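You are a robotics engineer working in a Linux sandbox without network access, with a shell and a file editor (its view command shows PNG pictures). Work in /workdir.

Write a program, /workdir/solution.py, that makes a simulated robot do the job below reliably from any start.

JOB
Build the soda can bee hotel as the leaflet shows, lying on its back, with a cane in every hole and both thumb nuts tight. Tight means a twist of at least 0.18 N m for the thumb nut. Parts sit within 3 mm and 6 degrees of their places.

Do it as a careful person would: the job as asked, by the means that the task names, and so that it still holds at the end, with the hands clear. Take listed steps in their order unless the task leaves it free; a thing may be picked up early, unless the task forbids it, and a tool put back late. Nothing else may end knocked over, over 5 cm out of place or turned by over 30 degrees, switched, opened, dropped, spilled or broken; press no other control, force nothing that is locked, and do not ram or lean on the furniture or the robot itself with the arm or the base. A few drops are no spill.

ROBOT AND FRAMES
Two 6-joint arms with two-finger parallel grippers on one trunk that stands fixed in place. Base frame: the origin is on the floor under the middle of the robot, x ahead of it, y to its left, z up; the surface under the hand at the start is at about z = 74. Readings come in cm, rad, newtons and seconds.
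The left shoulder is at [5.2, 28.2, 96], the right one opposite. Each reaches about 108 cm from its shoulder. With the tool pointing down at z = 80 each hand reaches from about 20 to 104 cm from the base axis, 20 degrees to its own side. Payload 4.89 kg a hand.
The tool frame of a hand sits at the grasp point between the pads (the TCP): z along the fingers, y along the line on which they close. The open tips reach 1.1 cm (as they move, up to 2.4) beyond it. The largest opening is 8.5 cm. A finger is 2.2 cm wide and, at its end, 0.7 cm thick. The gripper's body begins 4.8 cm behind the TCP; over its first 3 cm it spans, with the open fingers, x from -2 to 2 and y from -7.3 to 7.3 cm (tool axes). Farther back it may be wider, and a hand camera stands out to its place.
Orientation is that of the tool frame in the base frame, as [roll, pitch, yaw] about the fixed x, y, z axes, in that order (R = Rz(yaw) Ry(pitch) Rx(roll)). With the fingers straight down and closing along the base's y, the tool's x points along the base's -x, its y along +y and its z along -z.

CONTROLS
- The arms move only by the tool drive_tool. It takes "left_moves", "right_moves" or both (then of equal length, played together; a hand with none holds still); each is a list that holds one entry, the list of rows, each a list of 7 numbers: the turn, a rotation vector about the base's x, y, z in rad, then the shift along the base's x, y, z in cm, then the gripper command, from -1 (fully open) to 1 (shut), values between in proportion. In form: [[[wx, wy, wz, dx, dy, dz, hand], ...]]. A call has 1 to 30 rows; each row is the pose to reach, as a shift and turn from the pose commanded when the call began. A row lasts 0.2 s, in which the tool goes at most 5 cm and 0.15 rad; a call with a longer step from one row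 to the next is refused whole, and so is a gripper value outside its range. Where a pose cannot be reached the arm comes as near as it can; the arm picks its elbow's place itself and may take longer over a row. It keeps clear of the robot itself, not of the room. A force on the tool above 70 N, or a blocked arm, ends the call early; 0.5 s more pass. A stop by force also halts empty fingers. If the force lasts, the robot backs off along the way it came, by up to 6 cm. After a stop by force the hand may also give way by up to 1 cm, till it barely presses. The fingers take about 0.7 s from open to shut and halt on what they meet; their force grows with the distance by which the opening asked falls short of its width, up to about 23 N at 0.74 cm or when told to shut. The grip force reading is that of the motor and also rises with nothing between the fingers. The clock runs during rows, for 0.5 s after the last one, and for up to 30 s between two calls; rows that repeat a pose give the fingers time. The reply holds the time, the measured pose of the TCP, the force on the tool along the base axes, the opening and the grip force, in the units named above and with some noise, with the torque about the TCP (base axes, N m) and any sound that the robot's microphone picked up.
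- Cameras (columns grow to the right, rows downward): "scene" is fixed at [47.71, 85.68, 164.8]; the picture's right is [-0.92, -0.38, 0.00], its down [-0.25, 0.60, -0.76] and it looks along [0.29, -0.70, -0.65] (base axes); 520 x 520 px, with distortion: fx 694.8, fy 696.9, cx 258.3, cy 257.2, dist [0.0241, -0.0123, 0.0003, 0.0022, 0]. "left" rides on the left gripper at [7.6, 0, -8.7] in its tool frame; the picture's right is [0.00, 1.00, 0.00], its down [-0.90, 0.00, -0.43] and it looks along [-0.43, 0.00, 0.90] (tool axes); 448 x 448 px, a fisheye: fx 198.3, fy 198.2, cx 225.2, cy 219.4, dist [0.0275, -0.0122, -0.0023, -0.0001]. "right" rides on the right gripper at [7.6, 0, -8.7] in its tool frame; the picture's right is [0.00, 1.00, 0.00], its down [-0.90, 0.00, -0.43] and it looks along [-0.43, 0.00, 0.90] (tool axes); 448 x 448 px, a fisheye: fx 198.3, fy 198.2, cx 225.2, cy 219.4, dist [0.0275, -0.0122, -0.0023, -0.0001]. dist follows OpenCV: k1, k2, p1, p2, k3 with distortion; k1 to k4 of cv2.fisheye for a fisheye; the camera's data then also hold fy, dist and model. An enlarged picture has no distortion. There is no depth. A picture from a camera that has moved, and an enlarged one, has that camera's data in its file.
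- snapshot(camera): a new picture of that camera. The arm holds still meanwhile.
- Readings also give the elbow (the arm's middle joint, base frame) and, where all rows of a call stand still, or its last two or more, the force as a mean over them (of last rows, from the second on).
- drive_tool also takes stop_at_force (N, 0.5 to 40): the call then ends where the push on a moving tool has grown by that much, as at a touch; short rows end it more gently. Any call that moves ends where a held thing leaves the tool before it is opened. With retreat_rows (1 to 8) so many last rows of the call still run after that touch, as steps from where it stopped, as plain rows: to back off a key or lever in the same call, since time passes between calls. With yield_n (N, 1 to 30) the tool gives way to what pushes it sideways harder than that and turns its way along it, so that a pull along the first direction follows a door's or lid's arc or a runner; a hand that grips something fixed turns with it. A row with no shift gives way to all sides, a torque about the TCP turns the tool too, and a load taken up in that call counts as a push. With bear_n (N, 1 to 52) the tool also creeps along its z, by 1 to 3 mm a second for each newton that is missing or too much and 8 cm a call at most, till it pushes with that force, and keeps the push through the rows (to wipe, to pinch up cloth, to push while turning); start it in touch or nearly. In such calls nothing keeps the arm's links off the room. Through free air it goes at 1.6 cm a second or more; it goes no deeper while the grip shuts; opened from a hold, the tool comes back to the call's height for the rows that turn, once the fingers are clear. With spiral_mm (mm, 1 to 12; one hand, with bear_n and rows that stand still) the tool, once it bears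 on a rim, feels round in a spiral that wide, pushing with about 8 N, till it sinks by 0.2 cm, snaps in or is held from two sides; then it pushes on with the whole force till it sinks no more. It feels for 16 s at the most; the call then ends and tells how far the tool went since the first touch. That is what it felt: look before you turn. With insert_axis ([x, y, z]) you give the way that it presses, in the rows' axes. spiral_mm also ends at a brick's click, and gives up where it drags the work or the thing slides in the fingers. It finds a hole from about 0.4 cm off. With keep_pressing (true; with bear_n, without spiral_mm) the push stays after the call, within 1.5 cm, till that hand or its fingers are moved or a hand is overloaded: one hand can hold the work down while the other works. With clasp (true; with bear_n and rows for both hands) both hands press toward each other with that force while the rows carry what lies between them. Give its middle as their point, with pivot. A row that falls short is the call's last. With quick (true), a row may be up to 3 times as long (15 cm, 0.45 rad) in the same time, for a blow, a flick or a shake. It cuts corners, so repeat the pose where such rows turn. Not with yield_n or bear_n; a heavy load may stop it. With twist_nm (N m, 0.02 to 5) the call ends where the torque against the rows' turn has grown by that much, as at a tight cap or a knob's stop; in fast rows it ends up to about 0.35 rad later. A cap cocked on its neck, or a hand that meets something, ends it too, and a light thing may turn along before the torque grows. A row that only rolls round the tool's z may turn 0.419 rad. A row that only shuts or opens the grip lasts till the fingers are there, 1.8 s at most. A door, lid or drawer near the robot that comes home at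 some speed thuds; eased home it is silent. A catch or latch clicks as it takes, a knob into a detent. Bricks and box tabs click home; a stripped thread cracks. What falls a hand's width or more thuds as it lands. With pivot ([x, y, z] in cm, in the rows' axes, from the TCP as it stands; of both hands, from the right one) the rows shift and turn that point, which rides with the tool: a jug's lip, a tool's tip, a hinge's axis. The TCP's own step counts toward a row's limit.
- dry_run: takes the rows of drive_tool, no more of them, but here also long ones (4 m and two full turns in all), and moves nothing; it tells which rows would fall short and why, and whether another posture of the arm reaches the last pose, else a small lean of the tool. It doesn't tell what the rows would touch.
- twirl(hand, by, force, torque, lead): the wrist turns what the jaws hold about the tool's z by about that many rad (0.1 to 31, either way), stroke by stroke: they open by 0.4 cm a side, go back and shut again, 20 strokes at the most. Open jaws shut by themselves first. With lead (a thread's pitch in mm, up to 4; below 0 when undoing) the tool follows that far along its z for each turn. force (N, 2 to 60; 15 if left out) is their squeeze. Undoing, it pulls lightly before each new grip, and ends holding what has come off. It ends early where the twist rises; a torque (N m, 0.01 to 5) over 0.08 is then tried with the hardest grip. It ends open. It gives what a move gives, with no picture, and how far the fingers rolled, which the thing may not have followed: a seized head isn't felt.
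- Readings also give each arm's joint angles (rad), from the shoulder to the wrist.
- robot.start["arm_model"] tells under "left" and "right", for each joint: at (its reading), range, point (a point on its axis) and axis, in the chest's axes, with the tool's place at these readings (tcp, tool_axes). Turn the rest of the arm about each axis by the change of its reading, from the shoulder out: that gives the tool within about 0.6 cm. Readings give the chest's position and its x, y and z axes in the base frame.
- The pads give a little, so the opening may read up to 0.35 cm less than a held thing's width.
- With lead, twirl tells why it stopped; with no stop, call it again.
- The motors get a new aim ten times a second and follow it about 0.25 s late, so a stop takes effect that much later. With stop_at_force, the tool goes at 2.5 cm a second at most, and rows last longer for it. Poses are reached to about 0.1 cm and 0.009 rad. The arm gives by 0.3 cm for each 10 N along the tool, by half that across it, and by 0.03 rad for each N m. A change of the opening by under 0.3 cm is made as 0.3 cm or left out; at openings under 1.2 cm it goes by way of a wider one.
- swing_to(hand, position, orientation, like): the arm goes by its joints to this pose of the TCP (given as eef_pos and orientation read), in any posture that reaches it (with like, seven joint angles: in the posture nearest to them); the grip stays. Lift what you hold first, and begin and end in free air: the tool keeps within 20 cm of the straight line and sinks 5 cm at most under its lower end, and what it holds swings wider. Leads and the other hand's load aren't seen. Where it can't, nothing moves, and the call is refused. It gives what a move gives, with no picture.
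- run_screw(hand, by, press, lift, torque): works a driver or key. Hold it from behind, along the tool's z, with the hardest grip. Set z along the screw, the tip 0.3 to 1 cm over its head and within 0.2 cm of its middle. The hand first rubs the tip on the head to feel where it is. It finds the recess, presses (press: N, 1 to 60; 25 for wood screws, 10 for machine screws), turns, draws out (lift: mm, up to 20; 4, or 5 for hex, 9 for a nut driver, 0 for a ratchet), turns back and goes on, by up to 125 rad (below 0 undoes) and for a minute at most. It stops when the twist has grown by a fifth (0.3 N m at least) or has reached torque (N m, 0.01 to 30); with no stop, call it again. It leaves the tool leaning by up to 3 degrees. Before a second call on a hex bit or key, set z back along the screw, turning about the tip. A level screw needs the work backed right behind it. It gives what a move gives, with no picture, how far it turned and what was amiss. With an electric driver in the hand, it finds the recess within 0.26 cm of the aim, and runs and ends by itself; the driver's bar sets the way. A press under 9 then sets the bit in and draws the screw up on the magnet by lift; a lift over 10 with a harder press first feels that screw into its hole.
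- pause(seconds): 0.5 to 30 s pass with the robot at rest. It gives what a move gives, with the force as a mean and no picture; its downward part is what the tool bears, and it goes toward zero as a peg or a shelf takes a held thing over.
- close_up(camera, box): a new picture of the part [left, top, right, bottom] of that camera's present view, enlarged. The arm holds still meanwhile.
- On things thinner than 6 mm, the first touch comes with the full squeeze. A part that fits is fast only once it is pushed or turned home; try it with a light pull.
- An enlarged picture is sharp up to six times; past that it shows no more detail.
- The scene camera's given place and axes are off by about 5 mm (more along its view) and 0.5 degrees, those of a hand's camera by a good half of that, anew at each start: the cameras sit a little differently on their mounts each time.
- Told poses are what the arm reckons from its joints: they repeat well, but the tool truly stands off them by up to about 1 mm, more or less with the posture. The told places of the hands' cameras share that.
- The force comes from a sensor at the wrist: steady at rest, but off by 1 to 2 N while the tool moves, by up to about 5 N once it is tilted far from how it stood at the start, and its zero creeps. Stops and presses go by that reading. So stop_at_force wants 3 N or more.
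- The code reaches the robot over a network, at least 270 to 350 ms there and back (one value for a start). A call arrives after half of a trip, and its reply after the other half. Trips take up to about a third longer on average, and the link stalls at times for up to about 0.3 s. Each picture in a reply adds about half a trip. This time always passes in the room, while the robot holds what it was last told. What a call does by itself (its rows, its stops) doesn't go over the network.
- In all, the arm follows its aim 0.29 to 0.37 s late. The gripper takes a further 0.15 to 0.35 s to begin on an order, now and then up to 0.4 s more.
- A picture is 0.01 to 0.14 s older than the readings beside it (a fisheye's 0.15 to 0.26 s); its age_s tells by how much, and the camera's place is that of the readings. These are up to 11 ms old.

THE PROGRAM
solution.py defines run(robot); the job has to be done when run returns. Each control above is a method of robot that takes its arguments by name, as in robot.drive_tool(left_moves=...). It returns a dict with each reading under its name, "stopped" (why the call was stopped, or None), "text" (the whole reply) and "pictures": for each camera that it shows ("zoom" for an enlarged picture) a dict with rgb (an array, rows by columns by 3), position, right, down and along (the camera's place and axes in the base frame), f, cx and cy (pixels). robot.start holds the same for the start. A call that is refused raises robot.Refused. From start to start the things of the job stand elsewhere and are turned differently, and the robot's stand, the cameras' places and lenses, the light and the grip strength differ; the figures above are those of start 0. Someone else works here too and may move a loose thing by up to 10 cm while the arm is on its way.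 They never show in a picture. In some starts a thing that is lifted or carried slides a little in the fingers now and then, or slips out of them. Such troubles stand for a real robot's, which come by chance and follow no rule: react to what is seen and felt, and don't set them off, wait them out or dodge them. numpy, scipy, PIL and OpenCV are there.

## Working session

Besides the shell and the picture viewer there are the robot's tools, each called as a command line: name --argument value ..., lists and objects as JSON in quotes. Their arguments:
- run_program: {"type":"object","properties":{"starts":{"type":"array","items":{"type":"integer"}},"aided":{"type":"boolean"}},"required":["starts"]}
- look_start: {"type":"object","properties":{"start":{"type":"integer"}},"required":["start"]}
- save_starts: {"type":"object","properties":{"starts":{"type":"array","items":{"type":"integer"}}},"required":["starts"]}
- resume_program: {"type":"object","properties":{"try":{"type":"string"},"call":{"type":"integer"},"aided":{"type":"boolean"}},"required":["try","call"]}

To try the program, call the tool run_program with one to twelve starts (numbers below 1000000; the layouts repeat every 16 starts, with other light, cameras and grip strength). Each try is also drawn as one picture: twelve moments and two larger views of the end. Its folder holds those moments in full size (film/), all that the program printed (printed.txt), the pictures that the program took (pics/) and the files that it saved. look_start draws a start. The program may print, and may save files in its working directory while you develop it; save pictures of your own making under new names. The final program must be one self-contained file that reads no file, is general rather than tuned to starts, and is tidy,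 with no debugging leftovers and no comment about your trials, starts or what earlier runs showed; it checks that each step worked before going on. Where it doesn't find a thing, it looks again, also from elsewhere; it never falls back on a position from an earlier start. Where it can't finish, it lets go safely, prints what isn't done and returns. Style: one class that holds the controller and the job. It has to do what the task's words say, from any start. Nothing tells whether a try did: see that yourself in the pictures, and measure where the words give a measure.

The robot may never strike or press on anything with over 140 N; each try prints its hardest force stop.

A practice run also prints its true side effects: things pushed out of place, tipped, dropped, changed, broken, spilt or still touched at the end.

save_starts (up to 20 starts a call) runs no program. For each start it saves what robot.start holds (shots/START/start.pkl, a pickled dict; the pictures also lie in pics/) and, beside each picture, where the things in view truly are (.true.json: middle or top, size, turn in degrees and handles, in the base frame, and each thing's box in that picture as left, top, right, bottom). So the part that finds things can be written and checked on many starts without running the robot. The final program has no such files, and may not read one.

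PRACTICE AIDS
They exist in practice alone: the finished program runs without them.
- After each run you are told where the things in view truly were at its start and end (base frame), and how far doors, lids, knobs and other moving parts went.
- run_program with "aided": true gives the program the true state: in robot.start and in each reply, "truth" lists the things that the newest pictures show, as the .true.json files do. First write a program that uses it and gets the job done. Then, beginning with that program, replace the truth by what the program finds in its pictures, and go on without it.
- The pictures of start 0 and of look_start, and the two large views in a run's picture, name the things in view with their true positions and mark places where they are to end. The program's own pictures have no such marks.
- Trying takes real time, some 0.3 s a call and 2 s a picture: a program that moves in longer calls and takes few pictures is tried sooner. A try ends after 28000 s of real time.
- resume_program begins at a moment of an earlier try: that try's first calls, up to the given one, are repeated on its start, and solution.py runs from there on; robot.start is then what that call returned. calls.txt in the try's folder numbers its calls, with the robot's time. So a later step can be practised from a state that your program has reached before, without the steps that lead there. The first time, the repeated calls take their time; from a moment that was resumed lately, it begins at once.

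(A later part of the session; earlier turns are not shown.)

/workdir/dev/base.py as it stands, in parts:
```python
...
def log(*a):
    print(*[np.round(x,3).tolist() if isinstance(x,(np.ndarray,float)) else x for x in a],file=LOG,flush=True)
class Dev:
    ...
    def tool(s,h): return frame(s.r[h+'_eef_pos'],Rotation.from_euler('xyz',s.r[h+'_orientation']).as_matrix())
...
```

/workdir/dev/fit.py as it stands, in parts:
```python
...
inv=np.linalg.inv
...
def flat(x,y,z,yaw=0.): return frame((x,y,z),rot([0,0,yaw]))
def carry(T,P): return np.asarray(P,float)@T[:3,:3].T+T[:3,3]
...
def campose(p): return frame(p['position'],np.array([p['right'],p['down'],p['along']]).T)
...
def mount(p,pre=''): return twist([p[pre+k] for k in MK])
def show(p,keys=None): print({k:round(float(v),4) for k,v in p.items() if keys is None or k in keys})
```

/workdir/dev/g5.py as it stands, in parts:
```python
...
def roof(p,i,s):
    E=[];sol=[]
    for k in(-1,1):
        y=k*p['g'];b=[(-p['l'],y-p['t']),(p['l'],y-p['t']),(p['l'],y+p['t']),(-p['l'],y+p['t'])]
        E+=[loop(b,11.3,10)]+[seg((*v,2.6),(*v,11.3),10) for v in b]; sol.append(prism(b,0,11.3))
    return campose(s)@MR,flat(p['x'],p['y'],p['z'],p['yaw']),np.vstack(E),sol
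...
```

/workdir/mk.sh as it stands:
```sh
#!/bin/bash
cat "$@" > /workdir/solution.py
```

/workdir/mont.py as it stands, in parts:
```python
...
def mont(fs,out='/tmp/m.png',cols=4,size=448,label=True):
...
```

```bash
cd /workdir; d=$(ls -d runs/* | tail -1); echo $d; cut -c1-150 $d/log.txt; python3 - <<E
import pickle,mont
S=pickle.load(open('$d/shots.pkl','rb'))['shots']
S=[s for s in S if 'dist' not in s or s['hand']!='scene']
mont.mont([s['rgb'] for s in S],cols=4,size=448)
E
```

```text
runs/008_start1
at [97.17, -3.32, 84.32] F [-0.6, 0.2, -0.1] M [0.03, -0.13, -0.02] gap 5.03 0.1 []
grip [97.16, -3.31, 84.32] F [-0.4, 0.4, -0.1] M [0.12, 0.01, -0.03] gap 2.12 36.8 []
  T back board [([89.7, -2.8, 80.2], -94.0, 0)]
drag [95.67, -3.85, 84.3] F [0.0, -0.4, 0.4] M [0.02, -0.1, -0.07] gap 2.07 37.3 []
  T back board [([88.2, -3.3, 80.2], -95.0, 0)]
drag [94.09, -4.33, 84.33] F [0.7, 0.0, -0.1] M [0.15, 0.09, -0.01] gap 2.07 37.0 []
  T back board [([86.6, -3.9, 80.2], -94.0, 0)]
drag [92.63, -4.8, 84.3] F [1.1, 0.6, -0.4] M [0.11, -0.11, -0.1] gap 2.07 36.9 []
  T back board [([85.2, -4.3, 80.2], -94.0, 0)]
turn [92.5, -5.75, 84.29] F [-0.5, 0.5, -0.5] M [-0.02, -0.08, 0.06] gap 2.12 36.8 []
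  T back board [([85.2, -4.5, 80.2], -100.0, 0)]
turn [92.33, -6.51, 84.28] F [-1.5, 1.3, -0.4] M [-0.02, -0.25, -0.05] gap 2.12 36.6 []
  T back board [([85.2, -4.4, 80.2], -107.0, 0)]
turn [91.96, -7.42, 84.28] F [-1.8, 0.2, -0.2] M [0.02, -0.05, 0.09] gap 2.12 37.0 []
  T back board [([85.1, -4.5, 80.2], -114.0, 0)]
lift [92.01, -7.41, 84.64] F [-0.8, 0.3, -3.2] M [-0.17, -0.34, -0.04] gap 2.07 36.9 []
  T back board [([85.2, -4.4, 80.4], -115.0, 1)]
lift [91.95, -7.36, 85.13] F [-0.6, -0.1, -4.1] M [-0.08, -0.37, -0.01] gap 2.07 37.3 []
  T back board [([85.3, -4.3, 80.7], -115.0, 2)]
  T back board [([85.2, -4.4, 80.2], -115.0, 0)]
```

View /tmp/m.png

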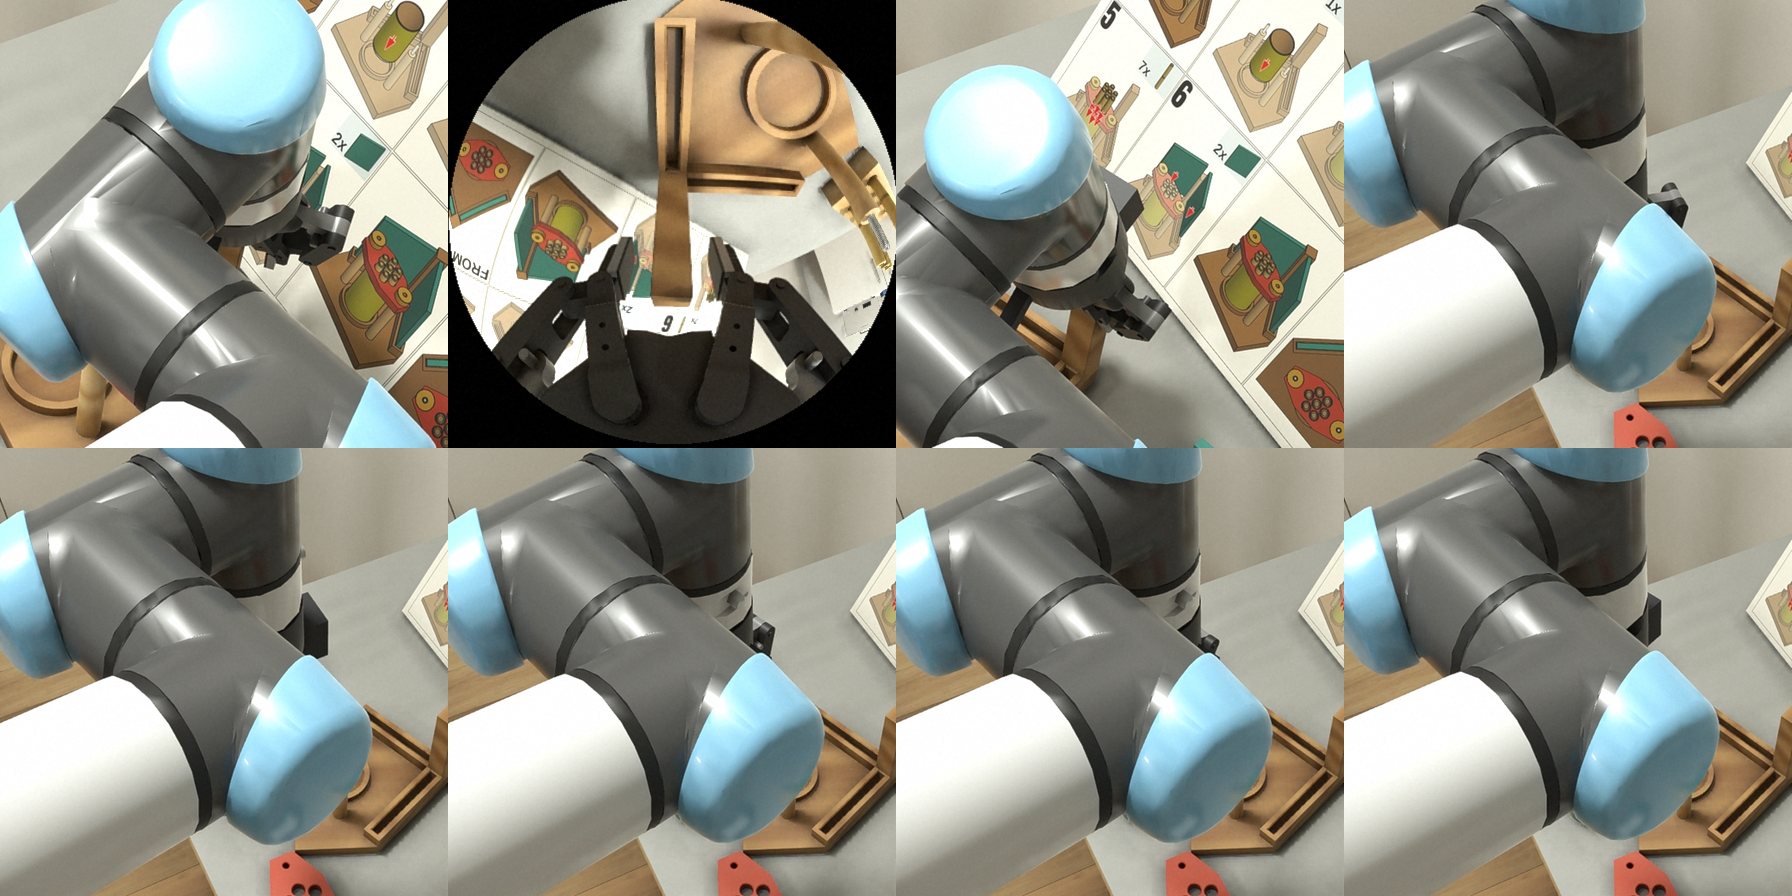

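```bash
cd /workdir
cat > dev/c1.py <<'E'
import sys; sys.path+=['dev','.']
from fit import *; import json
rows={}
for s in range(16):
    st=pickle.load(open(f'shots/{s}/start.pkl','rb'))
    for c in('left','right','scene'):
        p=st['pictures'][c]; im=cv2.GaussianBlur(p['rgb'].astype(np.float32),(0,0),.8)+8
        u=np.log(im[...,0]/im[...,1]); v=np.log(im[...,2]/im[...,1]); L=im.mean(2)
        m=(abs(u)<.2)&(abs(v)<.2)&(L>90); u0,v0,L0=np.median(u[m]),np.median(v[m]),np.median(L[m])
        rows.setdefault('table',[]).append((u0,v0,L0))
        K=np.array([[p['f'],0,p['cx']],[0,p['fy'],p['cy']],[0,0,1]])
        for t in json.load(open(f'shots/{s}/pics/000_{c}.true.json'))['things']:
            if 'box' not in t: continue
            pts={'back board':[(6,-7,-4.7),(-6,-7,-4.7),(0,2,-4.7)],'drilled face plate':[(3.5,0,.6),(-3.5,0,.6)],'thumb nut':[(.8,0,.7),(-.8,0,.7)],'roof board':[(0,0,3)],'cane holder':[(6,3,1.5),(-6,3,1.5)],'lined can sleeve':[(0,0,-1),(0,0,4.2)],'bamboo cane':[(0,0,3)],'label feeder':[(0,4,0)],'address label':[(3,-5,0)]}.get(t['name'],[])
            for k,q in enumerate(pts):
                P=carry(inv(campose(p))@flat(*t['centre'],np.radians(t['yaw'])),q)
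                if c=='scene': x,y=P[:2]/P[2]*p['f']+[p['cx'],p['cy']]
                else: x,y=cv2.fisheye.distortPoints((P[:2]/P[2])[None,None],K,np.array(p['dist']))[0,0]
                x,y=int(round(x)),int(round(y))
                if 0<=x<len(L) and 0<=y<len(L) and (c=='scene' or np.hypot(x-224,y-200)<150): rows.setdefault(t['name']+(str(k) if 'can s' in t['name'] else ''),[]).append((u[y,x]-u0,v[y,x]-v0,L[y,x]/L0))
for k,r in rows.items():
    r=np.array(r)
    if k not in('table','label feeder','address label'): r=r[np.hypot(r[:,0],r[:,1])>.15]
    print(k,len(r),*[np.round(np.percentile(r[:,j],[3,15,50,85,97]),2) for j in range(3)])
E
python3 dev/c1.py; ls -l --time-style=full-iso runs/005_start10/pics | awk '{print $7,$9}' | sed -n '2p;$p'
```

```text
table 48 [-0.02  0.01  0.03  0.05  0.07] [-0.1  -0.08 -0.06 -0.02  0.01] [153.16 169.54 186.97 200.66 213.44]
back board 111 [0.18 0.21 0.23 0.27 0.28] [-0.38 -0.35 -0.32 -0.29 -0.24] [0.5  0.7  0.81 0.88 0.92]
lined can sleeve0 35 [0.05 0.07 0.1  0.17 0.23] [-1.28 -1.23 -0.99 -0.22 -0.2 ] [0.28 0.49 0.66 0.73 0.8 ]
lined can sleeve1 32 [0.15 0.19 0.24 0.34 0.41] [-0.64 -0.49 -0.32 -0.24 -0.21] [0.19 0.21 0.34 0.47 0.67]
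bamboo cane 196 [0.06 0.1  0.14 0.18 0.22] [-0.56 -0.51 -0.42 -0.25 -0.16] [0.46 0.58 0.72 0.86 0.93]
thumb nut 130 [-0.    0.1   0.2   0.24  0.25] [-1.02 -0.94 -0.81 -0.38 -0.19] [0.46 0.53 0.75 0.98 1.19]
cane holder 33 [0.09 0.12 0.16 0.18 0.19] [-0.54 -0.43 -0.31 -0.28 -0.25] [0.35 0.63 0.91 1.01 1.05]
drilled face plate 67 [0.47 0.61 0.69 0.73 0.76] [-0.23 -0.21 -0.18 -0.13 -0.11] [0.63 0.72 0.8  0.86 0.9 ]
roof board 64 [-0.74 -0.65 -0.58 -0.44 -0.31] [-0.12 -0.1  -0.08 -0.06 -0.05] [0.41 0.45 0.55 0.64 0.76]
address label 23 [-0.12 -0.03 -0.01  0.01  0.02] [-0.02 -0.01  0.01  0.06  0.07] [0.5  1.07 1.27 1.4  1.45]
label feeder 14 [-0.04 -0.02  0.    0.02  0.06] [-0.04 -0.02  0.01  0.04  0.06] [0.25 0.32 1.01 1.41 1.5 ]
00:00:00.000000000 000_left.json
00:00:00.000000000 092_zoom.png
```

```bash
cd /workdir
mkdir -p src; cat > src/1_shapes.py <<'E'
"""Builds the soda can bee hotel: can sleeve, face plate, two thumb nuts, seven canes, two roof boards.

Lengths are in cm and poses are 4 x 4 matrices. Things are found by their colours, measured by laying
the edges of their models over close-ups of the hand cameras, and set in place under a force guard.
"""
from types import SimpleNamespace

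import cv2
import numpy as np
from numpy.linalg import inv, norm
from scipy.spatial.transform import Rotation

HANDS = ("right", "left")
TABLE = 74.0
TRAVEL = TABLE + 14.0                      # hand and load travel above this height
DOWN = np.diag([-1.0, 1.0, -1.0])          # the tool's axes with the fingers down
ROLL_LIMIT = 2.9                           # of the last joint, either way
SEEN = 0.55                                # share of a model's edges that a picture has to show
STUD_X, HOLE_PITCH, RIDGE_Y = 4.778, 1.711, 11.45
FLOOR_Z, PLATE_Z, NUT_Z, RIDGE_Z = 1.5, 10.0, 11.2, 12.3
CANE_LENGTH, ROOF_HEIGHT, THREAD_PITCH = 10.4, 10.8, 0.1
NUT_TORQUE = 0.32


def rot(vector):
    return Rotation.from_rotvec(vector).as_matrix()


def rotvec(matrix):
    return Rotation.from_matrix(matrix).as_rotvec()


def frame(position=(0, 0, 0), axes=np.eye(3)):
    position, axes = np.asarray(position, float), np.asarray(axes)
    pose = np.zeros(np.broadcast_shapes(position.shape[:-1], axes.shape[:-2]) + (4, 4))
    pose[..., :3, :3], pose[..., :3, 3], pose[..., 3, 3] = axes, position, 1
    return pose


def flat(x=0.0, y=0.0, z=0.0, yaw=0.0):
    return frame((x, y, z), rot([0, 0, yaw]))


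def twist(vector):
    return frame(vector[..., :3], rot(vector[..., 3:]))


def spins(count):
    return np.array([flat(yaw=2 * np.pi * k / count) for k in range(count)])


def hand_pose(position, yaw=0.0, lean=0.0):
    """A tool pose: yaw runs from the camera to the fingers, which lean away from the camera."""
    return frame(position, rot([0, 0, yaw]) @ rot([0, -lean, 0]) @ DOWN)


def carry(pose, points):
    points = np.asarray(points, float)
    shift = pose[..., :3, 3] if points.ndim == 1 else pose[..., None, :3, 3]
    return points @ np.swapaxes(pose[..., :3, :3], -1, -2) + shift


def wrap(angle):
    return (angle + np.pi) % (2 * np.pi) - np.pi


def yaw_of(pose):
    return np.arctan2(pose[1, 0], pose[0, 0])


def ramp(value, low, high):
    return np.clip((value - low) / (high - low), 0, 1)


def segment(start, end, count):
    """Samples of a straight edge, each a point and a tangent."""
    start, end = np.asarray(start, float), np.asarray(end, float)
    share = 0.05 + 0.9 * (np.arange(count) + 0.5) / count
    return np.c_[start + share[:, None] * (end - start), np.tile((end - start) / norm(end - start), (count, 1))]


def outline(corners, z, spacing=0.7, closed=True):
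    corners = np.asarray(corners, float)
    pairs = list(zip(corners, np.roll(corners, -1, 0)))[:None if closed else -1]
    return np.vstack([segment((*a, z), (*b, z), max(4, int(norm(b - a) / spacing))) for a, b in pairs])


def uprights(corners, low, high, count):
    return np.vstack([segment((*corner, low), (*corner, high), count) for corner in corners])


def circle(x, y, z, radius, count):
    angle = np.arange(count) * 2 * np.pi / count
    cos, sin = np.cos(angle), np.sin(angle)
    return np.c_[x + radius * cos, y + radius * sin, np.full(count, z), -sin, cos, np.zeros(count)]


def flanks(rod, eye):
    """The two lines that bound an upright rod as seen from the eye."""
    x, y, radius, low, high, count = rod
    away = eye[:2] - (x, y)
    angles = np.arctan2(away[1], away[0]) + np.array([-1, 1]) * np.arccos(min(1, radius / norm(away)))
    return uprights(np.c_[x + radius * np.cos(angles), y + radius * np.sin(angles)], low, high, count)


def disc(x, y, radius, count=14):
    return circle(x, y, 0, radius, count)[:, :2]


def oblong(half_x, half_y):
    return np.array([(-half_x, -half_y), (half_x, -half_y), (half_x, half_y), (-half_x, half_y)])


def prism(corners, low, high):
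    """A convex solid as sixteen planes (n, d), with n . p <= d inside."""
    corners = np.asarray(corners, float)
    side = np.roll(corners, -1, 0) - corners
    normal = np.c_[side[:, 1], -side[:, 0]] / norm(side, axis=1)[:, None]
    normal *= np.sign(((corners - corners.mean(0)) * normal).sum(1))[:, None]
    walls = np.c_[normal, np.zeros(len(normal)), (normal * corners).sum(1)]
    return np.resize(np.vstack([walls, [0, 0, 1, high], [0, 0, -1, -low]]), (16, 4))


def carry_solids(pose, solids):
    normal = solids[..., :3] @ pose[:3, :3].T
    return np.concatenate([normal, (solids[..., 3] + normal @ pose[:3, 3])[..., None]], -1)


def outside(points, solids):
    """How far each point lies outside the nearest of the solids."""
    return np.min([(points @ solid[:, :3].T - solid[:, 3]).max(-1) for solid in solids], 0)


def hidden(points, eye, solids):
    slope = np.tensordot(eye - points, solids[..., :3], (1, 2))
    room = solids[..., 3] - 0.03 - np.tensordot(points, solids[..., :3], (1, 2))
    share = room / np.where(abs(slope) < 1e-9, 1e-9, slope)
    enter = np.where(slope <= -1e-9, share, 0).max(2).clip(0)
    leave = np.where(slope > -1e-9, share, 1).min(2).clip(None, 1)
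    return (enter < leave).any(1)


def patch(corners, z, spacing, near, far=-np.inf):
    """Grid points at height z that lie between far and near outside a convex outline."""
    steps = np.arange(-16, 16.01, spacing)
    points = np.stack(np.meshgrid(steps, steps, [z]), -1).reshape(-1, 3)
    gap = outside(points, [prism(corners, -99, 99)])
    return points[(gap <= near) & (gap > far)]


def axis_points(x, y, heights):
    return np.array([(x, y, z) for z in heights], float)


def model(edges, solids, colours, rods=(), turns=1, around=None):
    edges = np.vstack(edges)
    points = np.vstack([edges[:, :3], *colours.values()]
                       + [circle(x, y, z, radius, 6)[:, :3] for x, y, radius, low, high, _ in rods
                          for z in np.linspace(low, high, 4)])
    return SimpleNamespace(edges=edges, solids=np.array(solids), colours=colours, rods=rods, turns=turns,
                           around=around, points=points, middle=(points.min(0) + points.max(0)) / 2)


def slope_point(side, along, inward):
    """A place on the back board, measured from its apex along a roof slope and in from it."""
    return np.array([side * (along - inward), -(along + inward)]) * np.sqrt(0.5) + (0, 13.0)


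PENTAGON = np.array([(-9.07, -4.98), (9.07, -4.98), (9.07, 3.92), (0, 12.99), (-9.07, 3.92)])
OCTAGON = np.array([(6.1, 1.3), (2.2, 3), (-2.2, 3), (-6.1, 1.3), (-6.1, -1.3), (-2.2, -3), (2.2, -3), (6.1, -1.3)])
HOLES = np.vstack([[0, 0], disc(0, 0, HOLE_PITCH, 6)])
HOLDER_HOLES = [(x, -1.95) for x in (-5.25, -1.75, 1.75, 5.25)] + [(x, 1.95) for x in (-3.5, 0, 3.5)]


def board_model():
    """The back board: its origin is under the ring's middle and its y points to the ridge post."""
    ridge = disc(0, RIDGE_Y, 1.46, 4)
    edges = [outline(PENTAGON[[4, 0, 1, 2]], 1.42, closed=False), outline(PENTAGON, 0.04, 1.2),
             outline(ridge, 12.22, 0.35), uprights(ridge, 3.3, 12.2, 10),
             circle(0, 0, 2.31, 2.95, 36), circle(0, 0, 2.31, 3.6, 36)]
    solids, rods = [prism(PENTAGON, 0, 1.42), prism(ridge, 0, 12.22)], []
    for side in (-1, 1):
        rail = [slope_point(side, *at) for at in ((2.1, 0.015), (12.92, 0.015), (12.92, 2.13), (2.1, 2.13))]
        slot = [slope_point(side, *at) for at in ((2.29, 0.65), (12.33, 0.65), (12.33, 1.51), (2.29, 1.51))]
        x = side * STUD_X
        edges += [outline(rail, 2.79, closed=False), outline(slot, 2.79),
                  circle(x, 0, PLATE_Z, 0.785, 18), circle(x, 0, 12.33, 0.2, 10)]
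        solids += [prism(rail, 0, 2.79), prism(disc(x, 0, 0.785), 0, PLATE_Z), prism(disc(x, 0, 0.2), 0, 12.33)]
        rods += [(x, 0, 0.785, 3.5, 9.7, 8), (x, 0, 0.29, 10.3, 12.1, 5)]
    colours = {"warm": patch(PENTAGON, 1.5, 2.0, -0.5), "colour": axis_points(0, RIDGE_Y, (7, 9, 11))}
    return model(edges, solids, colours, rods, around=patch(PENTAGON, 0, 1.0, 1.4, 0.7))


def block_model(half_x, half_y, height):
    corners = oblong(half_x, half_y)
    return model([outline(corners, height), outline(corners, 0.04, 1.2)], [prism(corners, 0, height)],
                 {"warm": patch(corners, height, 1.6, -0.4)}, around=patch(corners, 0, 1.0, 1.5, 0.5))


MODELS = {
    "back board": board_model(),
    "cane holder": block_model(7.0, 3.8, 3.0),
    "roof rack": block_model(6.0, 4.2, 2.4),
    "can sleeve": model(
        [circle(0, 0, 8.5, 2.9, 44), circle(0, 0, 8.5, 2.69, 44), circle(0, 0, 0.1, 2.85, 30)],
        [prism(disc(0, 0, 2.85), 0, 8.5)],
        {"colour": np.vstack([circle(0, 0, z, 2.3, 10)[:, :3] for z in (1, 8)]),
         "yellow": circle(0, 0, 3, 2.6, 12)[:, :3]},
        [(0, 0, 2.89, 0.6, 8.0, 16)], 24, np.vstack([circle(0, 0, z, 3.7, 16)[:, :3] for z in (0, 8)])),
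    "face plate": model(
        [outline(OCTAGON, 1.2, 0.4), outline(OCTAGON, 0.04, 1.0)]
        + [circle(x, y, 1.17, 0.7, 14) for x, y in HOLES] + [circle(x, 0, 1.17, 0.36, 10) for x in (-STUD_X, STUD_X)],
        [prism(OCTAGON, 0, 1.2)],
        {"red": patch(OCTAGON, 1.2, 0.8, -0.2, -0.9)}, (), 2, patch(OCTAGON, 0, 0.8, 1.3, 0.6)),
    "thumb nut": model(
        [circle(0, 0, 1.38, 1.36, 42), circle(0, 0, 1.4, 0.38, 20), circle(0, 0, 0.4, 1.36, 28)],
        [prism(disc(0, 0, 1.36), 0.4, 1.38)],
        {"yellow": circle(0, 0, 1.2, 0.9, 10)[:, :3]}, (), 28, circle(0, 0, 0.6, 2.2, 16)[:, :3]),
    "cane": model(
        [circle(0, 0, CANE_LENGTH, 0.39, 18), circle(0, 0, CANE_LENGTH - 0.07, 0.635, 20), circle(0, 0, 0.07, 0.63, 20)],
        [prism(disc(0, 0, 0.635), 0, CANE_LENGTH)],
        {"colour": axis_points(0, 0, (5.5, 7.5, 9.5))}, [(0, 0, 0.637, 0.2, CANE_LENGTH - 0.2, 20)], 24),
    "roof board": model(
        [outline(oblong(4.97, 0.385), z, 0.4) for z in (0.02, ROOF_HEIGHT - 0.02)]
        + [uprights(oblong(4.97, 0.385), 0, ROOF_HEIGHT, 18)],
        [prism(oblong(4.97, 0.385), 0.02, ROOF_HEIGHT - 0.02)],
        {"teal": np.vstack([axis_points(x, 0, (3.5, 7, 10)) for x in (-4.4, -1.5, 1.5, 4.4)])}, (), 2),
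}


def tip_reach(gap):
    """How far the finger tips reach beyond the TCP at an opening."""
    return np.sqrt(5.7 ** 2 - (gap / 2 - 0.6) ** 2) - 3.3


def gripper_solids(gap):
    """Fingers, links, palm and wrist in the tool's frame; the last solid is the camera."""
    half, tip = gap / 2, tip_reach(gap)
    finger = np.array([(half, tip), (half + 0.75, tip), (half + 1.45, tip - 3.8), (half, tip - 3.8)])
    links = np.array([(0.6, -7.7), (half + 0.1, tip - 4.0), (half + 1.45, tip - 3.6), (half + 3.3, tip - 4.9),
                      (max(6.9, half + 3.3), -7.5), (6.9, -14), (0.6, -14)])
    sideways = frame(axes=[[0, 0, 1], [1, 0, 0], [0, 1, 0]])
    solids = [carry_solids(sideways, prism(corners * (side, 1), -width, width))
              for side in (-1, 1) for corners, width in ((finger, 1.13), (links, 2.0))]
    return np.array(solids + [prism(oblong(2.1, 3.2), -9, -4.8), prism(disc(0, 0, 3.9), -30, -7.6),
                              prism(oblong(4.0, 2.2) + (6.8, 0), -20, -7.4)])
E
cat > src/2_arm.py <<'E'


class BeeHotelBuilder:
    """The controller of both arms, their cameras and the job itself."""

    def __init__(self, robot):
        self.robot = robot
        self.reading = dict(robot.start)
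        self.arms = {hand: self.measure_arm(hand) for hand in HANDS}
        self.grip = dict.fromkeys(HANDS, -1.0)
        self.lens, self.mount = {}, {}
        self.camera_fix = {hand: np.eye(4) for hand in HANDS}
        self.things, self.overview = [], []
        self.board = None
        self.off_table = self.clutter = np.zeros((0, 3))

    # ---------------------------------------------------------------- arms

    def measure_arm(self, hand):
        """The arm's base and the link lengths that bound its reach."""
        arm = self.robot.start["arm_model"][hand]
        point, axis = np.array(arm["point"]), np.array(arm["axis"])
        wrist = point[6] + axis[6] * ((point[5] - point[6]) @ axis[6])
        span = sum(norm(np.cross(point[b] - point[a], axis[1])) for a, b in ((1, 3), (3, 4)))
        return SimpleNamespace(base=point[0] + self.reading["chest position"], span=span,
                               offset=(wrist - point[0]) @ axis[1], link=norm(wrist - point[5]),
                               tool=norm(wrist - arm["tcp"]))

    def posture(self, hand, pose):
        """For tool poses: the reach to spare, the arm's heading and the last joint's roll."""
        arm = self.arms[hand]
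        wrist = pose[..., :3, 3] - arm.tool * pose[..., :3, 2] - arm.base
        heading = np.arctan2(wrist[..., 1], wrist[..., 0]) - np.arcsin(
            np.clip(arm.offset / norm(wrist[..., :2], axis=-1), -1, 1))
        across = np.stack([-np.sin(heading), np.cos(heading), 0 * heading], -1)
        link = np.cross(pose[..., :3, 2], across)
        link /= norm(link, axis=-1, keepdims=True)
        spare = arm.span - norm(wrist - arm.offset * across - arm.link * link, axis=-1)
        roll = np.arctan2(-(pose[..., :3, 1] * link).sum(-1), -(pose[..., :3, 0] * link).sum(-1))
        return spare, heading, roll

    def call(self, name, **arguments):
        reply = getattr(self.robot, name)(**arguments)
        self.reading.update(reply)
        return reply

    def tool(self, hand):
        return frame(self.reading[hand + "_eef_pos"],
                     Rotation.from_euler("xyz", self.reading[hand + "_orientation"]).as_matrix())

    def gap(self, hand):
        return self.reading[hand + "_finger_gap"]

    def drive(self, hand, rows, **options):
        """Plays rows of turn and shift; tells why they were stopped, if they were."""
        rows = [[*map(float, row), self.grip[hand]] for row in rows]
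        return self.call("drive_tool", **{hand + "_moves": [rows]}, **options)["stopped"]

    def set_grip(self, gap, hand):
        self.grip[hand] = float(np.clip(1 - gap / 4.25, -1, 1))

    def jaws(self, hand, gap):
        self.set_grip(gap, hand)
        self.drive(hand, [np.zeros(6)])

    def between(self, hand, start, end, pace):
        """Poses from start to end, eased at both, that keep the last joint within its range."""
        tilts, yaws = [], []
        for pose in (start, end):
            axis = np.cross([0, 0, -1], pose[:3, 2])
            tilts.append(axis * np.arctan2(norm(axis), -pose[2, 2]) / max(norm(axis), 1e-9))
            yaws.append(yaw_of(rot(-tilts[-1]) @ pose[:3, :3] @ DOWN))
        _, heading, roll = self.posture(hand, np.array([start, end]))
        expected = (heading + roll)[1] - (heading + roll)[0]
        turn, tilt, shift = expected + wrap(yaws[1] - yaws[0] - expected), tilts[1] - tilts[0], (end - start)[:3, 3]
        needed = max(norm(shift) / pace, (abs(turn) + norm(tilt)) / 0.14)
        speeds = np.array([0.4])
        while speeds.sum() < needed:
            count = np.arange(1, len(speeds) + 2)
            speeds = np.minimum(1, 0.4 * np.minimum(count, count[::-1]))
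        return [frame(start[:3, 3] + share * shift,
                      rot(tilts[0] + share * tilt) @ rot([0, 0, yaws[0] + share * turn]) @ DOWN)
                for share in np.cumsum(speeds) / speeds.sum()]

    def move(self, hand, *waypoints, pace=3.5, **options):
        """Goes through the waypoints at pace cm a row; tells why it was stopped, if it was."""
        base, poses = self.tool(hand), []
        for start, end in zip((base,) + waypoints, waypoints):
            poses += self.between(hand, start, end, pace)
        poses.append(poses[-1])
        while poses:
            rows, last = [], base
            while poses and len(rows) < 30 and norm(rotvec(last[:3, :3] @ base[:3, :3].T)) < 2.9:
                last = poses.pop(0)
                rows.append(np.r_[rotvec(last[:3, :3] @ base[:3, :3].T), (last - base)[:3, 3]])
            stopped = self.drive(hand, rows, **options)
            if stopped:
                return stopped
            base = last
        return None

    def roll(self, hand, angle, rate=0.4, **options):
        """Turns the hand about its own axis, anticlockwise as seen from behind it."""
        count = int(np.ceil(abs(angle) / rate))
        axis = -self.tool(hand)[:3, 2]
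        shares = np.minimum(1, np.arange(1, count + 2) / count)
        return self.drive(hand, [np.r_[axis * angle * share, 0, 0, 0] for share in shares], **options)

    def load(self, hand):
        return next((thing for thing in self.things if thing.parent == hand), None)

    def aloft(self, hand, pose):
        """The pose raised to travelling height, and leant as far as the reach asks."""
        points = [(x, y, 2.4) for x in (-1.1, 1.1) for y in (-5, 5)] + [(10.8, 0, -7.4)]
        load = self.load(hand)
        if load:
            points = np.vstack([points, carry(load.local, MODELS[load.kind].points)])
        across = np.cross(pose[:3, 3] - self.arms[hand].base, [0, 0, 1])
        for lean in np.arange(0, 0.8, 0.05):
            raised = frame(pose[:3, 3], rot(across / norm(across) * lean) @ pose[:3, :3])
            raised[2, 3] += max(0, TRAVEL - carry(raised, points)[:, 2].min())
            if self.posture(hand, raised)[0] > 1.0:
                break
        return raised

    def travel(self, hand, goal, rise=0.0):
        """Goes up, across and down to the goal, with the other hand out of the way."""
        self.park(HANDS[hand == HANDS[0]])
        return self.fly(hand, goal, rise)

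    def fly(self, hand, goal, rise=0.0):
        free = flat(z=rise) @ self.tool(hand)
        route, last = [], self.tool(hand)
        for pose in (free, self.aloft(hand, free), self.aloft(hand, goal)):
            if not np.allclose(pose, last, atol=0.02) and not np.allclose(pose, goal, atol=0.02):
                route.append(pose)
                last = pose
        return self.move(hand, *route, goal)

    def park(self, hand):
        home = hand_pose(self.arms[hand].base + (52, 0, 10))
        if norm((self.tool(hand) - home)[:3, 3]) > 1:
            self.fly(hand, home)
E
cat > src/3_eyes.py <<'E'

    # ---------------------------------------------------------------- things

    def add(self, kind, local, parent=None):
        """A thing whose pose is given in its parent's frame: another thing's, a hand's or the base's."""
        thing = SimpleNamespace(kind=kind, local=local, parent=parent, number=object())
        self.things.append(thing)
        return thing

    def pose(self, thing, tools=None):
        if thing.parent is None:
            return thing.local
        if thing.parent in HANDS:
            return (tools or {}).get(thing.parent, self.tool(thing.parent)) @ thing.local
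        return self.pose(thing.parent, tools) @ thing.local

    def children(self, thing):
        return [other for other in self.things if other.parent is thing]

    def family(self, thing):
        """The thing and what it holds, each with its pose in the thing's frame."""
        return [(thing, np.eye(4))] + [(child, child.local) for child in self.children(thing)]

    def points(self, things):
        return np.vstack([np.zeros((0, 3))] + [carry(self.pose(thing), MODELS[thing.kind].points) for thing in things])

    def forget(self, thing):
        self.things = [other for other in self.things if other is not thing and other.parent is not thing]

    # ---------------------------------------------------------------- pictures

    @staticmethod
    def told_camera(picture):
        axes = np.array([picture["right"], picture["down"], picture["along"]]).T
        return frame(picture["position"], Rotation.from_matrix(axes).as_matrix())

    def learn_cameras(self):
        self.call("pause", seconds=0.5)
        for hand in HANDS:
            self.lens[hand] = self.robot.snapshot(camera=hand)["pictures"][hand]
            self.mount[hand] = inv(self.tool(hand)) @ self.told_camera(self.lens[hand])

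    def camera(self, picture):
        return picture.told @ self.camera_fix[picture.hand]

    def shoot(self, hand, points, border=1.0):
        """A close-up from the hand's camera that holds the points with a border around them."""
        seen = carry(inv(self.tool(hand) @ self.mount[hand] @ self.camera_fix[hand]), points)
        depth = seen[:, 2:].clip(3)
        low = ((seen[:, :2] - border) / depth).min(0).clip(-1.1, 0.9)
        high = ((seen[:, :2] + border) / depth).max(0).clip(-0.9, 1.1)
        half = max((high - low).max() / 2, 0.17)
        lens = self.lens[hand]
        matrix = np.array([[lens["f"], 0, lens["cx"]], [0, lens["fy"], lens["cy"]], [0, 0, 1]])
        corners = cv2.fisheye.distortPoints(((low + high) / 2 + oblong(half, half))[None], matrix,
                                            np.array(lens["dist"], float))[0]
        box = np.clip([*np.floor(corners.min(0)), *np.ceil(corners.max(0))], 0, len(lens["rgb"]) - 1)
        zoom = self.robot.close_up(camera=hand, box=[int(value) for value in box])["pictures"]["zoom"]
        told = self.told_camera(zoom)
        return SimpleNamespace(hand=hand, told=told, tool=told @ inv(self.mount[hand]), gap=self.gap(hand),
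                               f=zoom["f"], centre=np.array([zoom["cx"], zoom["cy"]]), colours=None, ridges=None,
                               image=cv2.GaussianBlur(zoom["rgb"].astype(np.float32), (0, 0), 0.9))

    @staticmethod
    def pixels(picture, seen):
        return seen[..., :2] / seen[..., 2:].clip(0.5) * picture.f + picture.centre

    @staticmethod
    def sample(image, pixels):
        pixels = pixels.astype(np.float32)
        return cv2.remap(image, pixels[..., 0], pixels[..., 1], cv2.INTER_LINEAR)

    @staticmethod
    def colour_maps(picture):
        """How much each pixel is of each colour, judged against the grey of the table."""
        if picture.colours is None:
            red, green, blue = np.moveaxis(picture.image + 8, -1, 0)
            redder, bluer = np.log(red / green), np.log(blue / green)
            table = (abs(redder - 0.03) < 0.12) & (abs(bluer + 0.05) < 0.14) & (green > 90)
            if not table.any():
                table = green > 0
            redder, bluer = redder - np.median(redder[table]), bluer - np.median(bluer[table])
            light = green / np.median(green[table])
            colour = ramp(np.hypot(redder, bluer), 0.12, 0.22)
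            is_red = ramp(redder, 0.36, 0.48)
            picture.colours = {
                "colour": colour, "grey": 1 - colour, "red": is_red, "teal": ramp(-redder, 0.18, 0.32),
                "warm": ramp(-bluer, 0.12, 0.22) * (1 - is_red), "yellow": ramp(-bluer - 1.4 * redder, 0.1, 0.25),
                "table": (1 - colour) * ramp(light, 0.42, 0.52) * ramp(-light, -1.3, -1.2)}
        return picture.colours

    @staticmethod
    def ridge_maps(picture):
        """Edge strength across eight directions, saturating a little above the picture's grain."""
        if picture.ridges is None:
            down, right = np.gradient(picture.image, axis=(0, 1))
            picture.grain = 2.5 * np.median(np.sqrt((down ** 2 + right ** 2).sum(2) / 2)) + 1.0
            angles = np.arange(8, dtype=np.float32) * np.float32(np.pi / 8)
            strength = np.array([norm(np.cos(a) * right + np.sin(a) * down, axis=2) for a in angles]) ** 2
            strength /= strength + np.float32(2 * picture.grain) ** 2
            picture.ridges = strength - 0.5 * np.roll(strength, 4, 0)
        return picture.ridges

    # ---------------------------------------------------------------- measuring

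    def visible_edges(self, thing, picture, whole):
        """The edge samples of a thing, in its own frame, that the picture can show."""
        tools = {picture.hand: picture.tool}
        pose, camera = self.pose(thing, tools), self.camera(picture)
        edges = []
        for member, local in self.family(thing)[:None if whole else 1]:
            shape, eye = MODELS[member.kind], (inv(pose @ local) @ camera)[:3, 3]
            samples = np.vstack([shape.edges] + [flanks(rod, eye) for rod in shape.rods])
            edges.append(np.c_[carry(local, samples[:, :3]), samples[:, 3:] @ local[:3, :3].T])
        edges = np.vstack(edges)
        points = carry(pose, edges[:, :3])
        pixels = self.pixels(picture, carry(inv(camera), points))
        inside = ((pixels > 4) & (pixels < np.array(picture.image.shape[1::-1]) - 5)).all(1)
        solids = [carry_solids(self.pose(other, tools), MODELS[other.kind].solids) for other in self.things]
        solids.append(carry_solids(picture.tool, gripper_solids(picture.gap)[:-1]))
        return edges[inside][~hidden(points[inside], camera[:3, 3], np.vstack(solids))]

    def linearise(self, picture, pivot, edges):
        """For edges given in the pivot's frame: their pixels and normals, and how far a twist of the
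        pivot or of the camera moves them along those normals."""
        view = inv(self.camera(picture)) @ pivot
        seen = carry(view, edges[:, :3])
        pixels = self.pixels(picture, seen)
        tangent = self.pixels(picture, carry(view, edges[:, :3] + 0.01 * edges[:, 3:])) - pixels
        normal = np.c_[-tangent[:, 1], tangent[:, 0]] / norm(tangent, axis=1).clip(1e-9)[:, None]
        pull = np.c_[normal, -(normal * seen[:, :2]).sum(1) / seen[:, 2]] * picture.f / seen[:, 2:]
        local = pull @ view[:3, :3]
        return pixels, normal, np.c_[local, np.cross(edges[:, :3], local), -pull, -np.cross(seen, pull)]

    def nearest_edges(self, picture, pixels, normal, window):
        """How far along each normal the picture has an edge, and how far that can be trusted."""
        self.ridge_maps(picture)
        steps = np.arange(-window - 1, window + 1.01, 0.5)
        line = pixels[:, None] + steps[:, None] * normal[:, None]
        beside = 1.5 * np.c_[-normal[:, 1], normal[:, 0]][:, None]
        profile = sum(self.sample(picture.image, line + k * beside) for k in (-1, 0, 1)) / 3
        slope = norm(profile[:, 2:] - profile[:, :-2], axis=2)
        before, middle, after, steps = slope[:, :-2], slope[:, 1:-1], slope[:, 2:], steps[2:-2]
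        merit = ((middle > before) & (middle >= after)) * np.sqrt(middle) * np.exp(-(steps / window) ** 2)
        best = np.arange(len(merit)), merit.argmax(1)
        bend = np.minimum(before[best] - 2 * middle[best] + after[best], -1e-6)
        offset = steps[best[1]] + np.clip(0.25 * (before[best] - after[best]) / bend, -0.25, 0.25)
        return offset, (merit[best] > 0) * ramp(middle[best] / picture.grain, 0.7, 2.5)

    def fit(self, thing, pictures, spread, whole=True, camera_spread=np.zeros(6)):
        """Moves a thing until its edges lie on those in the pictures; gives the share that do.

        spread tells how far off it may be, as a twist about its middle in the base's axes, or in
        the tool's for a held thing. With camera_spread the camera's mounting is corrected as well.
        """
        tools = {pictures[0].hand: pictures[0].tool}
        start, parent = self.pose(thing, tools), self.pose(thing, tools) @ inv(thing.local)
        pivot = frame(carry(start, MODELS[thing.kind].middle), parent[:3, :3] if thing.parent in HANDS else np.eye(3))
        inner, fix = inv(pivot) @ start, self.camera_fix[pictures[0].hand]
        spread, change = np.r_[spread, camera_spread] + 1e-6, np.zeros(12)

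        def place():
            thing.local = inv(parent) @ pivot @ twist(change[:6]) @ inner
            self.camera_fix[pictures[0].hand] = fix @ twist(change[6:])
            return pivot @ twist(change[:6])

        def look():
            found = [(picture, self.visible_edges(thing, picture, whole)) for picture in pictures]
            return [(picture, np.c_[carry(inner, edges[:, :3]), edges[:, 3:] @ inner[:3, :3].T])
                    for picture, edges in found if len(edges) >= 12]

        views = look()
        if not views:
            return 0.0
        change[:6] = self.sweep(views, pivot, 2.5 * spread[:6])
        windows = (10, 7, 5, 4, 3, 2, 2) if np.any(camera_spread) else (4, 3, 2, 2)
        for window in windows:
            now = place()
            views = look() if window == windows[0] or window == 3 else views
            if not views:
                return 0.0
            rows, offsets, trust = [], [], []
            for picture, edges in views:
                pixels, normal, jacobian = self.linearise(picture, now, edges)
                offset, weight = self.nearest_edges(picture, pixels, normal, window)
                rows, offsets, trust = rows + [jacobian], offsets + [offset], trust + [weight]
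            weights = np.concatenate([weight * min(2, 150 / len(weight)) for weight in trust])
            jacobian, offset, step = np.vstack(rows), np.concatenate(offsets), np.zeros(12)
            for _ in range(4):
                weight = weights / (1 + ((offset - jacobian @ step) / (window / 4)) ** 2)
                step = np.linalg.solve(jacobian.T @ (jacobian * weight[:, None]) + np.diag(spread ** -2),
                                       jacobian.T @ (weight * offset) - change / spread ** 2)
            change += step
        place()
        return float(np.mean((abs(offset - jacobian @ step) < 1.3) * np.minimum(1, 2 * np.concatenate(trust))))

    def sweep(self, views, pivot, reach):
        """The twist within reach that lays the most edges on the pictures', from ever finer grids."""
        views = [(picture, edges[::1 + len(edges) * len(views) // 500]) for picture, edges in views]
        lines = [self.linearise(picture, pivot, edges) for picture, edges in views]
        jacobian = np.vstack([line[2][:, :6] for line in lines])
        _, gains, axes = np.linalg.svd(jacobian * reach / np.sqrt(len(jacobian)), full_matrices=False)
        best, spans = np.zeros(6), gains
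        while spans.max() > 2:
            step = 0.8
            while np.prod(2 * np.round(spans / step) + 1) > 2500:
                step *= 1.1
            counts = np.round(spans / step)
            grid = np.stack(np.meshgrid(*[np.arange(-n, n + 1) * step for n in counts]), -1).reshape(-1, 6)
            twists = best + (grid / gains.clip(1e-9)) @ axes * reach
            score = 0
            for (picture, edges), (_, normal, _) in zip(views, lines):
                maps = np.array([cv2.GaussianBlur(one, (0, 0), 0.7 * step) for one in self.ridge_maps(picture)])
                seen = carry(inv(self.camera(picture)) @ pivot @ twist(twists), edges[:, :3])
                at = np.round(self.pixels(picture, seen)).astype(int).clip(0, np.array(maps.shape[:0:-1]) - 1)
                direction = np.round(np.arctan2(normal[:, 1], normal[:, 0]) * 8 / np.pi).astype(int) % 8
                score = score + maps[direction, at[..., 1], at[..., 0]].sum(1)
            best = twists[np.argmax(score * (1 - 0.04 * ((twists / reach) ** 2).sum(1)))]
            spans = np.minimum(spans, 1.5 * step) if step > 1 else 0 * spans
        return best

    def refit(self, thing, pictures, spread, whole=True, needed=SEEN):
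        """Fits a thing, and leaves it where it was unless the pictures show it."""
        before = thing.local
        if self.fit(thing, pictures, spread, whole) >= needed:
            return True
        thing.local = before
        return False

    # ---------------------------------------------------------------- searching

    CELL, CORNER, CELLS = 0.4, np.array([44.0, -58.0]), (180, 260)

    def cell_places(self, z=0.0):
        x, y = np.meshgrid(*[np.arange(count) * self.CELL for count in self.CELLS], indexing="ij")
        return np.stack([x + self.CORNER[0], y + self.CORNER[1], np.full(x.shape, TABLE + z)], -1)

    def plan_views(self, pictures, colour, z):
        """Each picture's map of a colour laid on the plane z above the table, and where it sees that plane."""
        maps, valid = [], []
        for picture in pictures:
            if not hasattr(picture, "clear"):
                rows, columns = np.mgrid[:picture.image.shape[0]:4, :picture.image.shape[1]:4] + 1.5
                rays = np.c_[(np.c_[columns.ravel(), rows.ravel()] - picture.centre) / picture.f, np.ones(rows.size)]
                camera = inv(picture.tool) @ self.camera(picture)
                covered = hidden(carry(camera, 30 * rays), camera[:3, 3], gripper_solids(picture.gap)[:-1])
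                picture.clear = cv2.resize(cv2.erode(np.float32(~covered).reshape(rows.shape), np.ones((3, 3))),
                                           picture.image.shape[1::-1])
            pixels = self.pixels(picture, carry(inv(self.camera(picture)), self.cell_places(z)))
            maps.append(self.sample(self.colour_maps(picture)[colour], pixels))
            valid.append(self.sample(picture.clear, pixels) > 0.99)
        return np.array(maps), np.array(valid)

    def candidates(self, thing, pictures, rest, count):
        """The likeliest poses of a thing that rests on the table, judged by its colours."""
        groups = {}
        for member, local in self.family(thing):
            for colour, points in MODELS[member.kind].colours.items():
                groups.setdefault((member.kind, colour), []).append(carry(rest @ local, points))
        groups[None, "grey"] = [MODELS[thing.kind].around]
        layers, pad = {}, 40
        turns = MODELS[thing.kind].turns
        yaws = np.arange(0, 2 * np.pi / turns, np.pi / 36) if turns <= 2 else np.zeros(1)
        scores = np.ones((len(yaws),) + self.CELLS, np.float32)
        for (_, colour), points in groups.items():
            points = np.vstack(points)
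            levels = np.round(points[:, 2] * 2) / 2
            for level in set(levels) - {level for name, level in layers if name == colour}:
                maps, valid = self.plan_views(pictures, colour, level)
                layers[colour, level] = np.pad(np.float32(((maps * valid).sum(0) + 0.03) / (valid.sum(0) + 0.1)), pad)
            for score, yaw in zip(scores, yaws):
                cells = np.round(carry(flat(yaw=yaw), points)[:, :2] / self.CELL).astype(int) + pad
                score *= sum(layers[colour, level][i:i + self.CELLS[0], j:j + self.CELLS[1]]
                             for (i, j), level in zip(cells, levels)) / len(points)
        places, found = self.cell_places(), []
        others = [other for other in self.things if other is not thing and other.parent is None]
        for other in others:
            footprint = carry_solids(self.pose(other), MODELS[other.kind].solids[:1])
            scores[:, outside(places + (0, 0, 0.7), footprint) < 0] = 0
        for _ in range(count):
            k, i, j = np.unravel_index(scores.argmax(), scores.shape)
            found.append((scores[k, i, j] ** (1 / len(groups)), flat(*places[i, j], yaws[k]) @ rest))
            near = norm(places - places[i, j], axis=-1) < 2.5
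            scores[(abs(wrap(yaws - yaws[k])) < 0.5)[:, None, None] & near] = 0
        return found

    def search(self, thing, pictures, rest=np.eye(4)):
        """Looks for a thing all over the table; tells whether it was found."""
        best, before = (0.0, thing.local), thing.local
        for likeness, pose in self.candidates(thing, pictures, rest, 4):
            if likeness > 0.45:
                thing.local = pose
                share = self.fit(thing, pictures, (0.4, 0.4, 0.05, 0, 0, 0.04 * (MODELS[thing.kind].turns <= 2)))
                if share > 0.35 and share * likeness > best[0]:
                    best = share * likeness, thing.local
        thing.local = best[1]
        return best[1] is not before

    def survey(self, again=0):
        """Pictures of the whole table from four places, which differ with each new attempt."""
        pictures = []
        for hand, side in zip(HANDS, (-1, 1)):
            if self.load(hand):
                continue
            self.set_grip(8.5, hand)
            for x, y, yaw in ((70, 30, -0.1), (66, 4, -0.3)):
                place = (x + 5 * np.sin(2.0 * again), side * (y + 4 * np.sin(1.3 * again)), TABLE + 33)
                self.travel(hand, hand_pose(place, side * yaw, 0.05))
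                for shift in (-11, 11):
                    middle = np.array([78, place[1] + shift + side * yaw * 15, TABLE])
                    pictures.append(self.shoot(hand, middle + np.c_[oblong(20, 17), np.zeros(4)], 0))
        return pictures
E
cat > dev/e5.py <<'E'

import pickle, time
def run(robot):
    b=BeeHotelBuilder(robot); b.learn_cameras()
    pics=b.survey()
    b.robot=None
    for p in pics: p.image=np.round(p.image*4).astype(np.uint16)
    pickle.dump(dict(state=b.__dict__,pics=pics),open('survey.pkl','wb'))
E
./mk.sh src/*.py dev/e5.py
```

```text
(no output)
```

run_program --starts '[9]' --aided true

```text
start 9: the program ran to its end; ended at 25 s after 17 calls; force stops 0; side effects: none; picture: runs/009_start9/film.png
truly, at the start (base frame, cm): back board middle [73.3, -2.0, 80.2], turned 26.0 degrees; lined can sleeve middle [63.0, -16.6, 78.2], turned -26.0 degrees; drilled face plate middle [88.4, -27.8, 74.6], turned 120.0 degrees; roof board middle [92.6, -18.7, 79.9], turned -32.0 degrees; roof board middle [95.3, -14.5, 79.9], turned -32.0 degrees; bamboo cane middle [58.0, 19.4, 79.7], turned -43.0 degrees; bamboo cane middle [60.6, 17.0, 79.7], turned -43.0 degrees; bamboo cane middle [63.2, 14.6, 79.7], turned -43.0 degrees; bamboo cane middle [65.7, 12.2, 79.7], turned -43.0 degrees; bamboo cane middle [62.0, 21.1, 79.7], turned -43.0 degrees; bamboo cane middle [64.6, 18.7, 79.7], turned -43.0 degrees; bamboo cane middle [67.2, 16.4, 79.7], turned -43.0 degrees; thumb nut middle [75.5, -21.3, 74.7], turned -124.0 degrees; thumb nut middle [80.8, -32.9, 74.7], turned 141.0 degrees; cane holder middle [63.2, 17.3, 75.5], turned -43.0 degrees
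truly, at the end (base frame, cm): back board middle [73.3, -2.0, 80.2], turned 26.0 degrees; lined can sleeve middle [63.0, -16.6, 78.2], turned -26.0 degrees; drilled face plate middle [88.4, -27.8, 74.6], turned 120.0 degrees; roof board middle [92.6, -18.7, 79.9], turned -32.0 degrees; roof board middle [95.3, -14.5, 79.9], turned -32.0 degrees; bamboo cane middle [58.0, 19.4, 79.7], turned -43.0 degrees; bamboo cane middle [60.6, 17.0, 79.7], turned -43.0 degrees; bamboo cane middle [63.2, 14.6, 79.7], turned -43.0 degrees; bamboo cane middle [65.7, 12.2, 79.7], turned -43.0 degrees; bamboo cane middle [62.0, 21.1, 79.7], turned -43.0 degrees; bamboo cane middle [64.6, 18.7, 79.7], turned -43.0 degrees; bamboo cane middle [67.2, 16.4, 79.7], turned -43.0 degrees; thumb nut middle [75.5, -21.3, 74.7], turned -124.0 degrees; thumb nut middle [80.8, -32.9, 74.7], turned 141.0 degrees; cane holder middle [63.2, 17.3, 75.5], turned -43.0 degrees; bee hotel leaflet middle [91.1, 14.9, 87.3], turned -41.0 degrees
```

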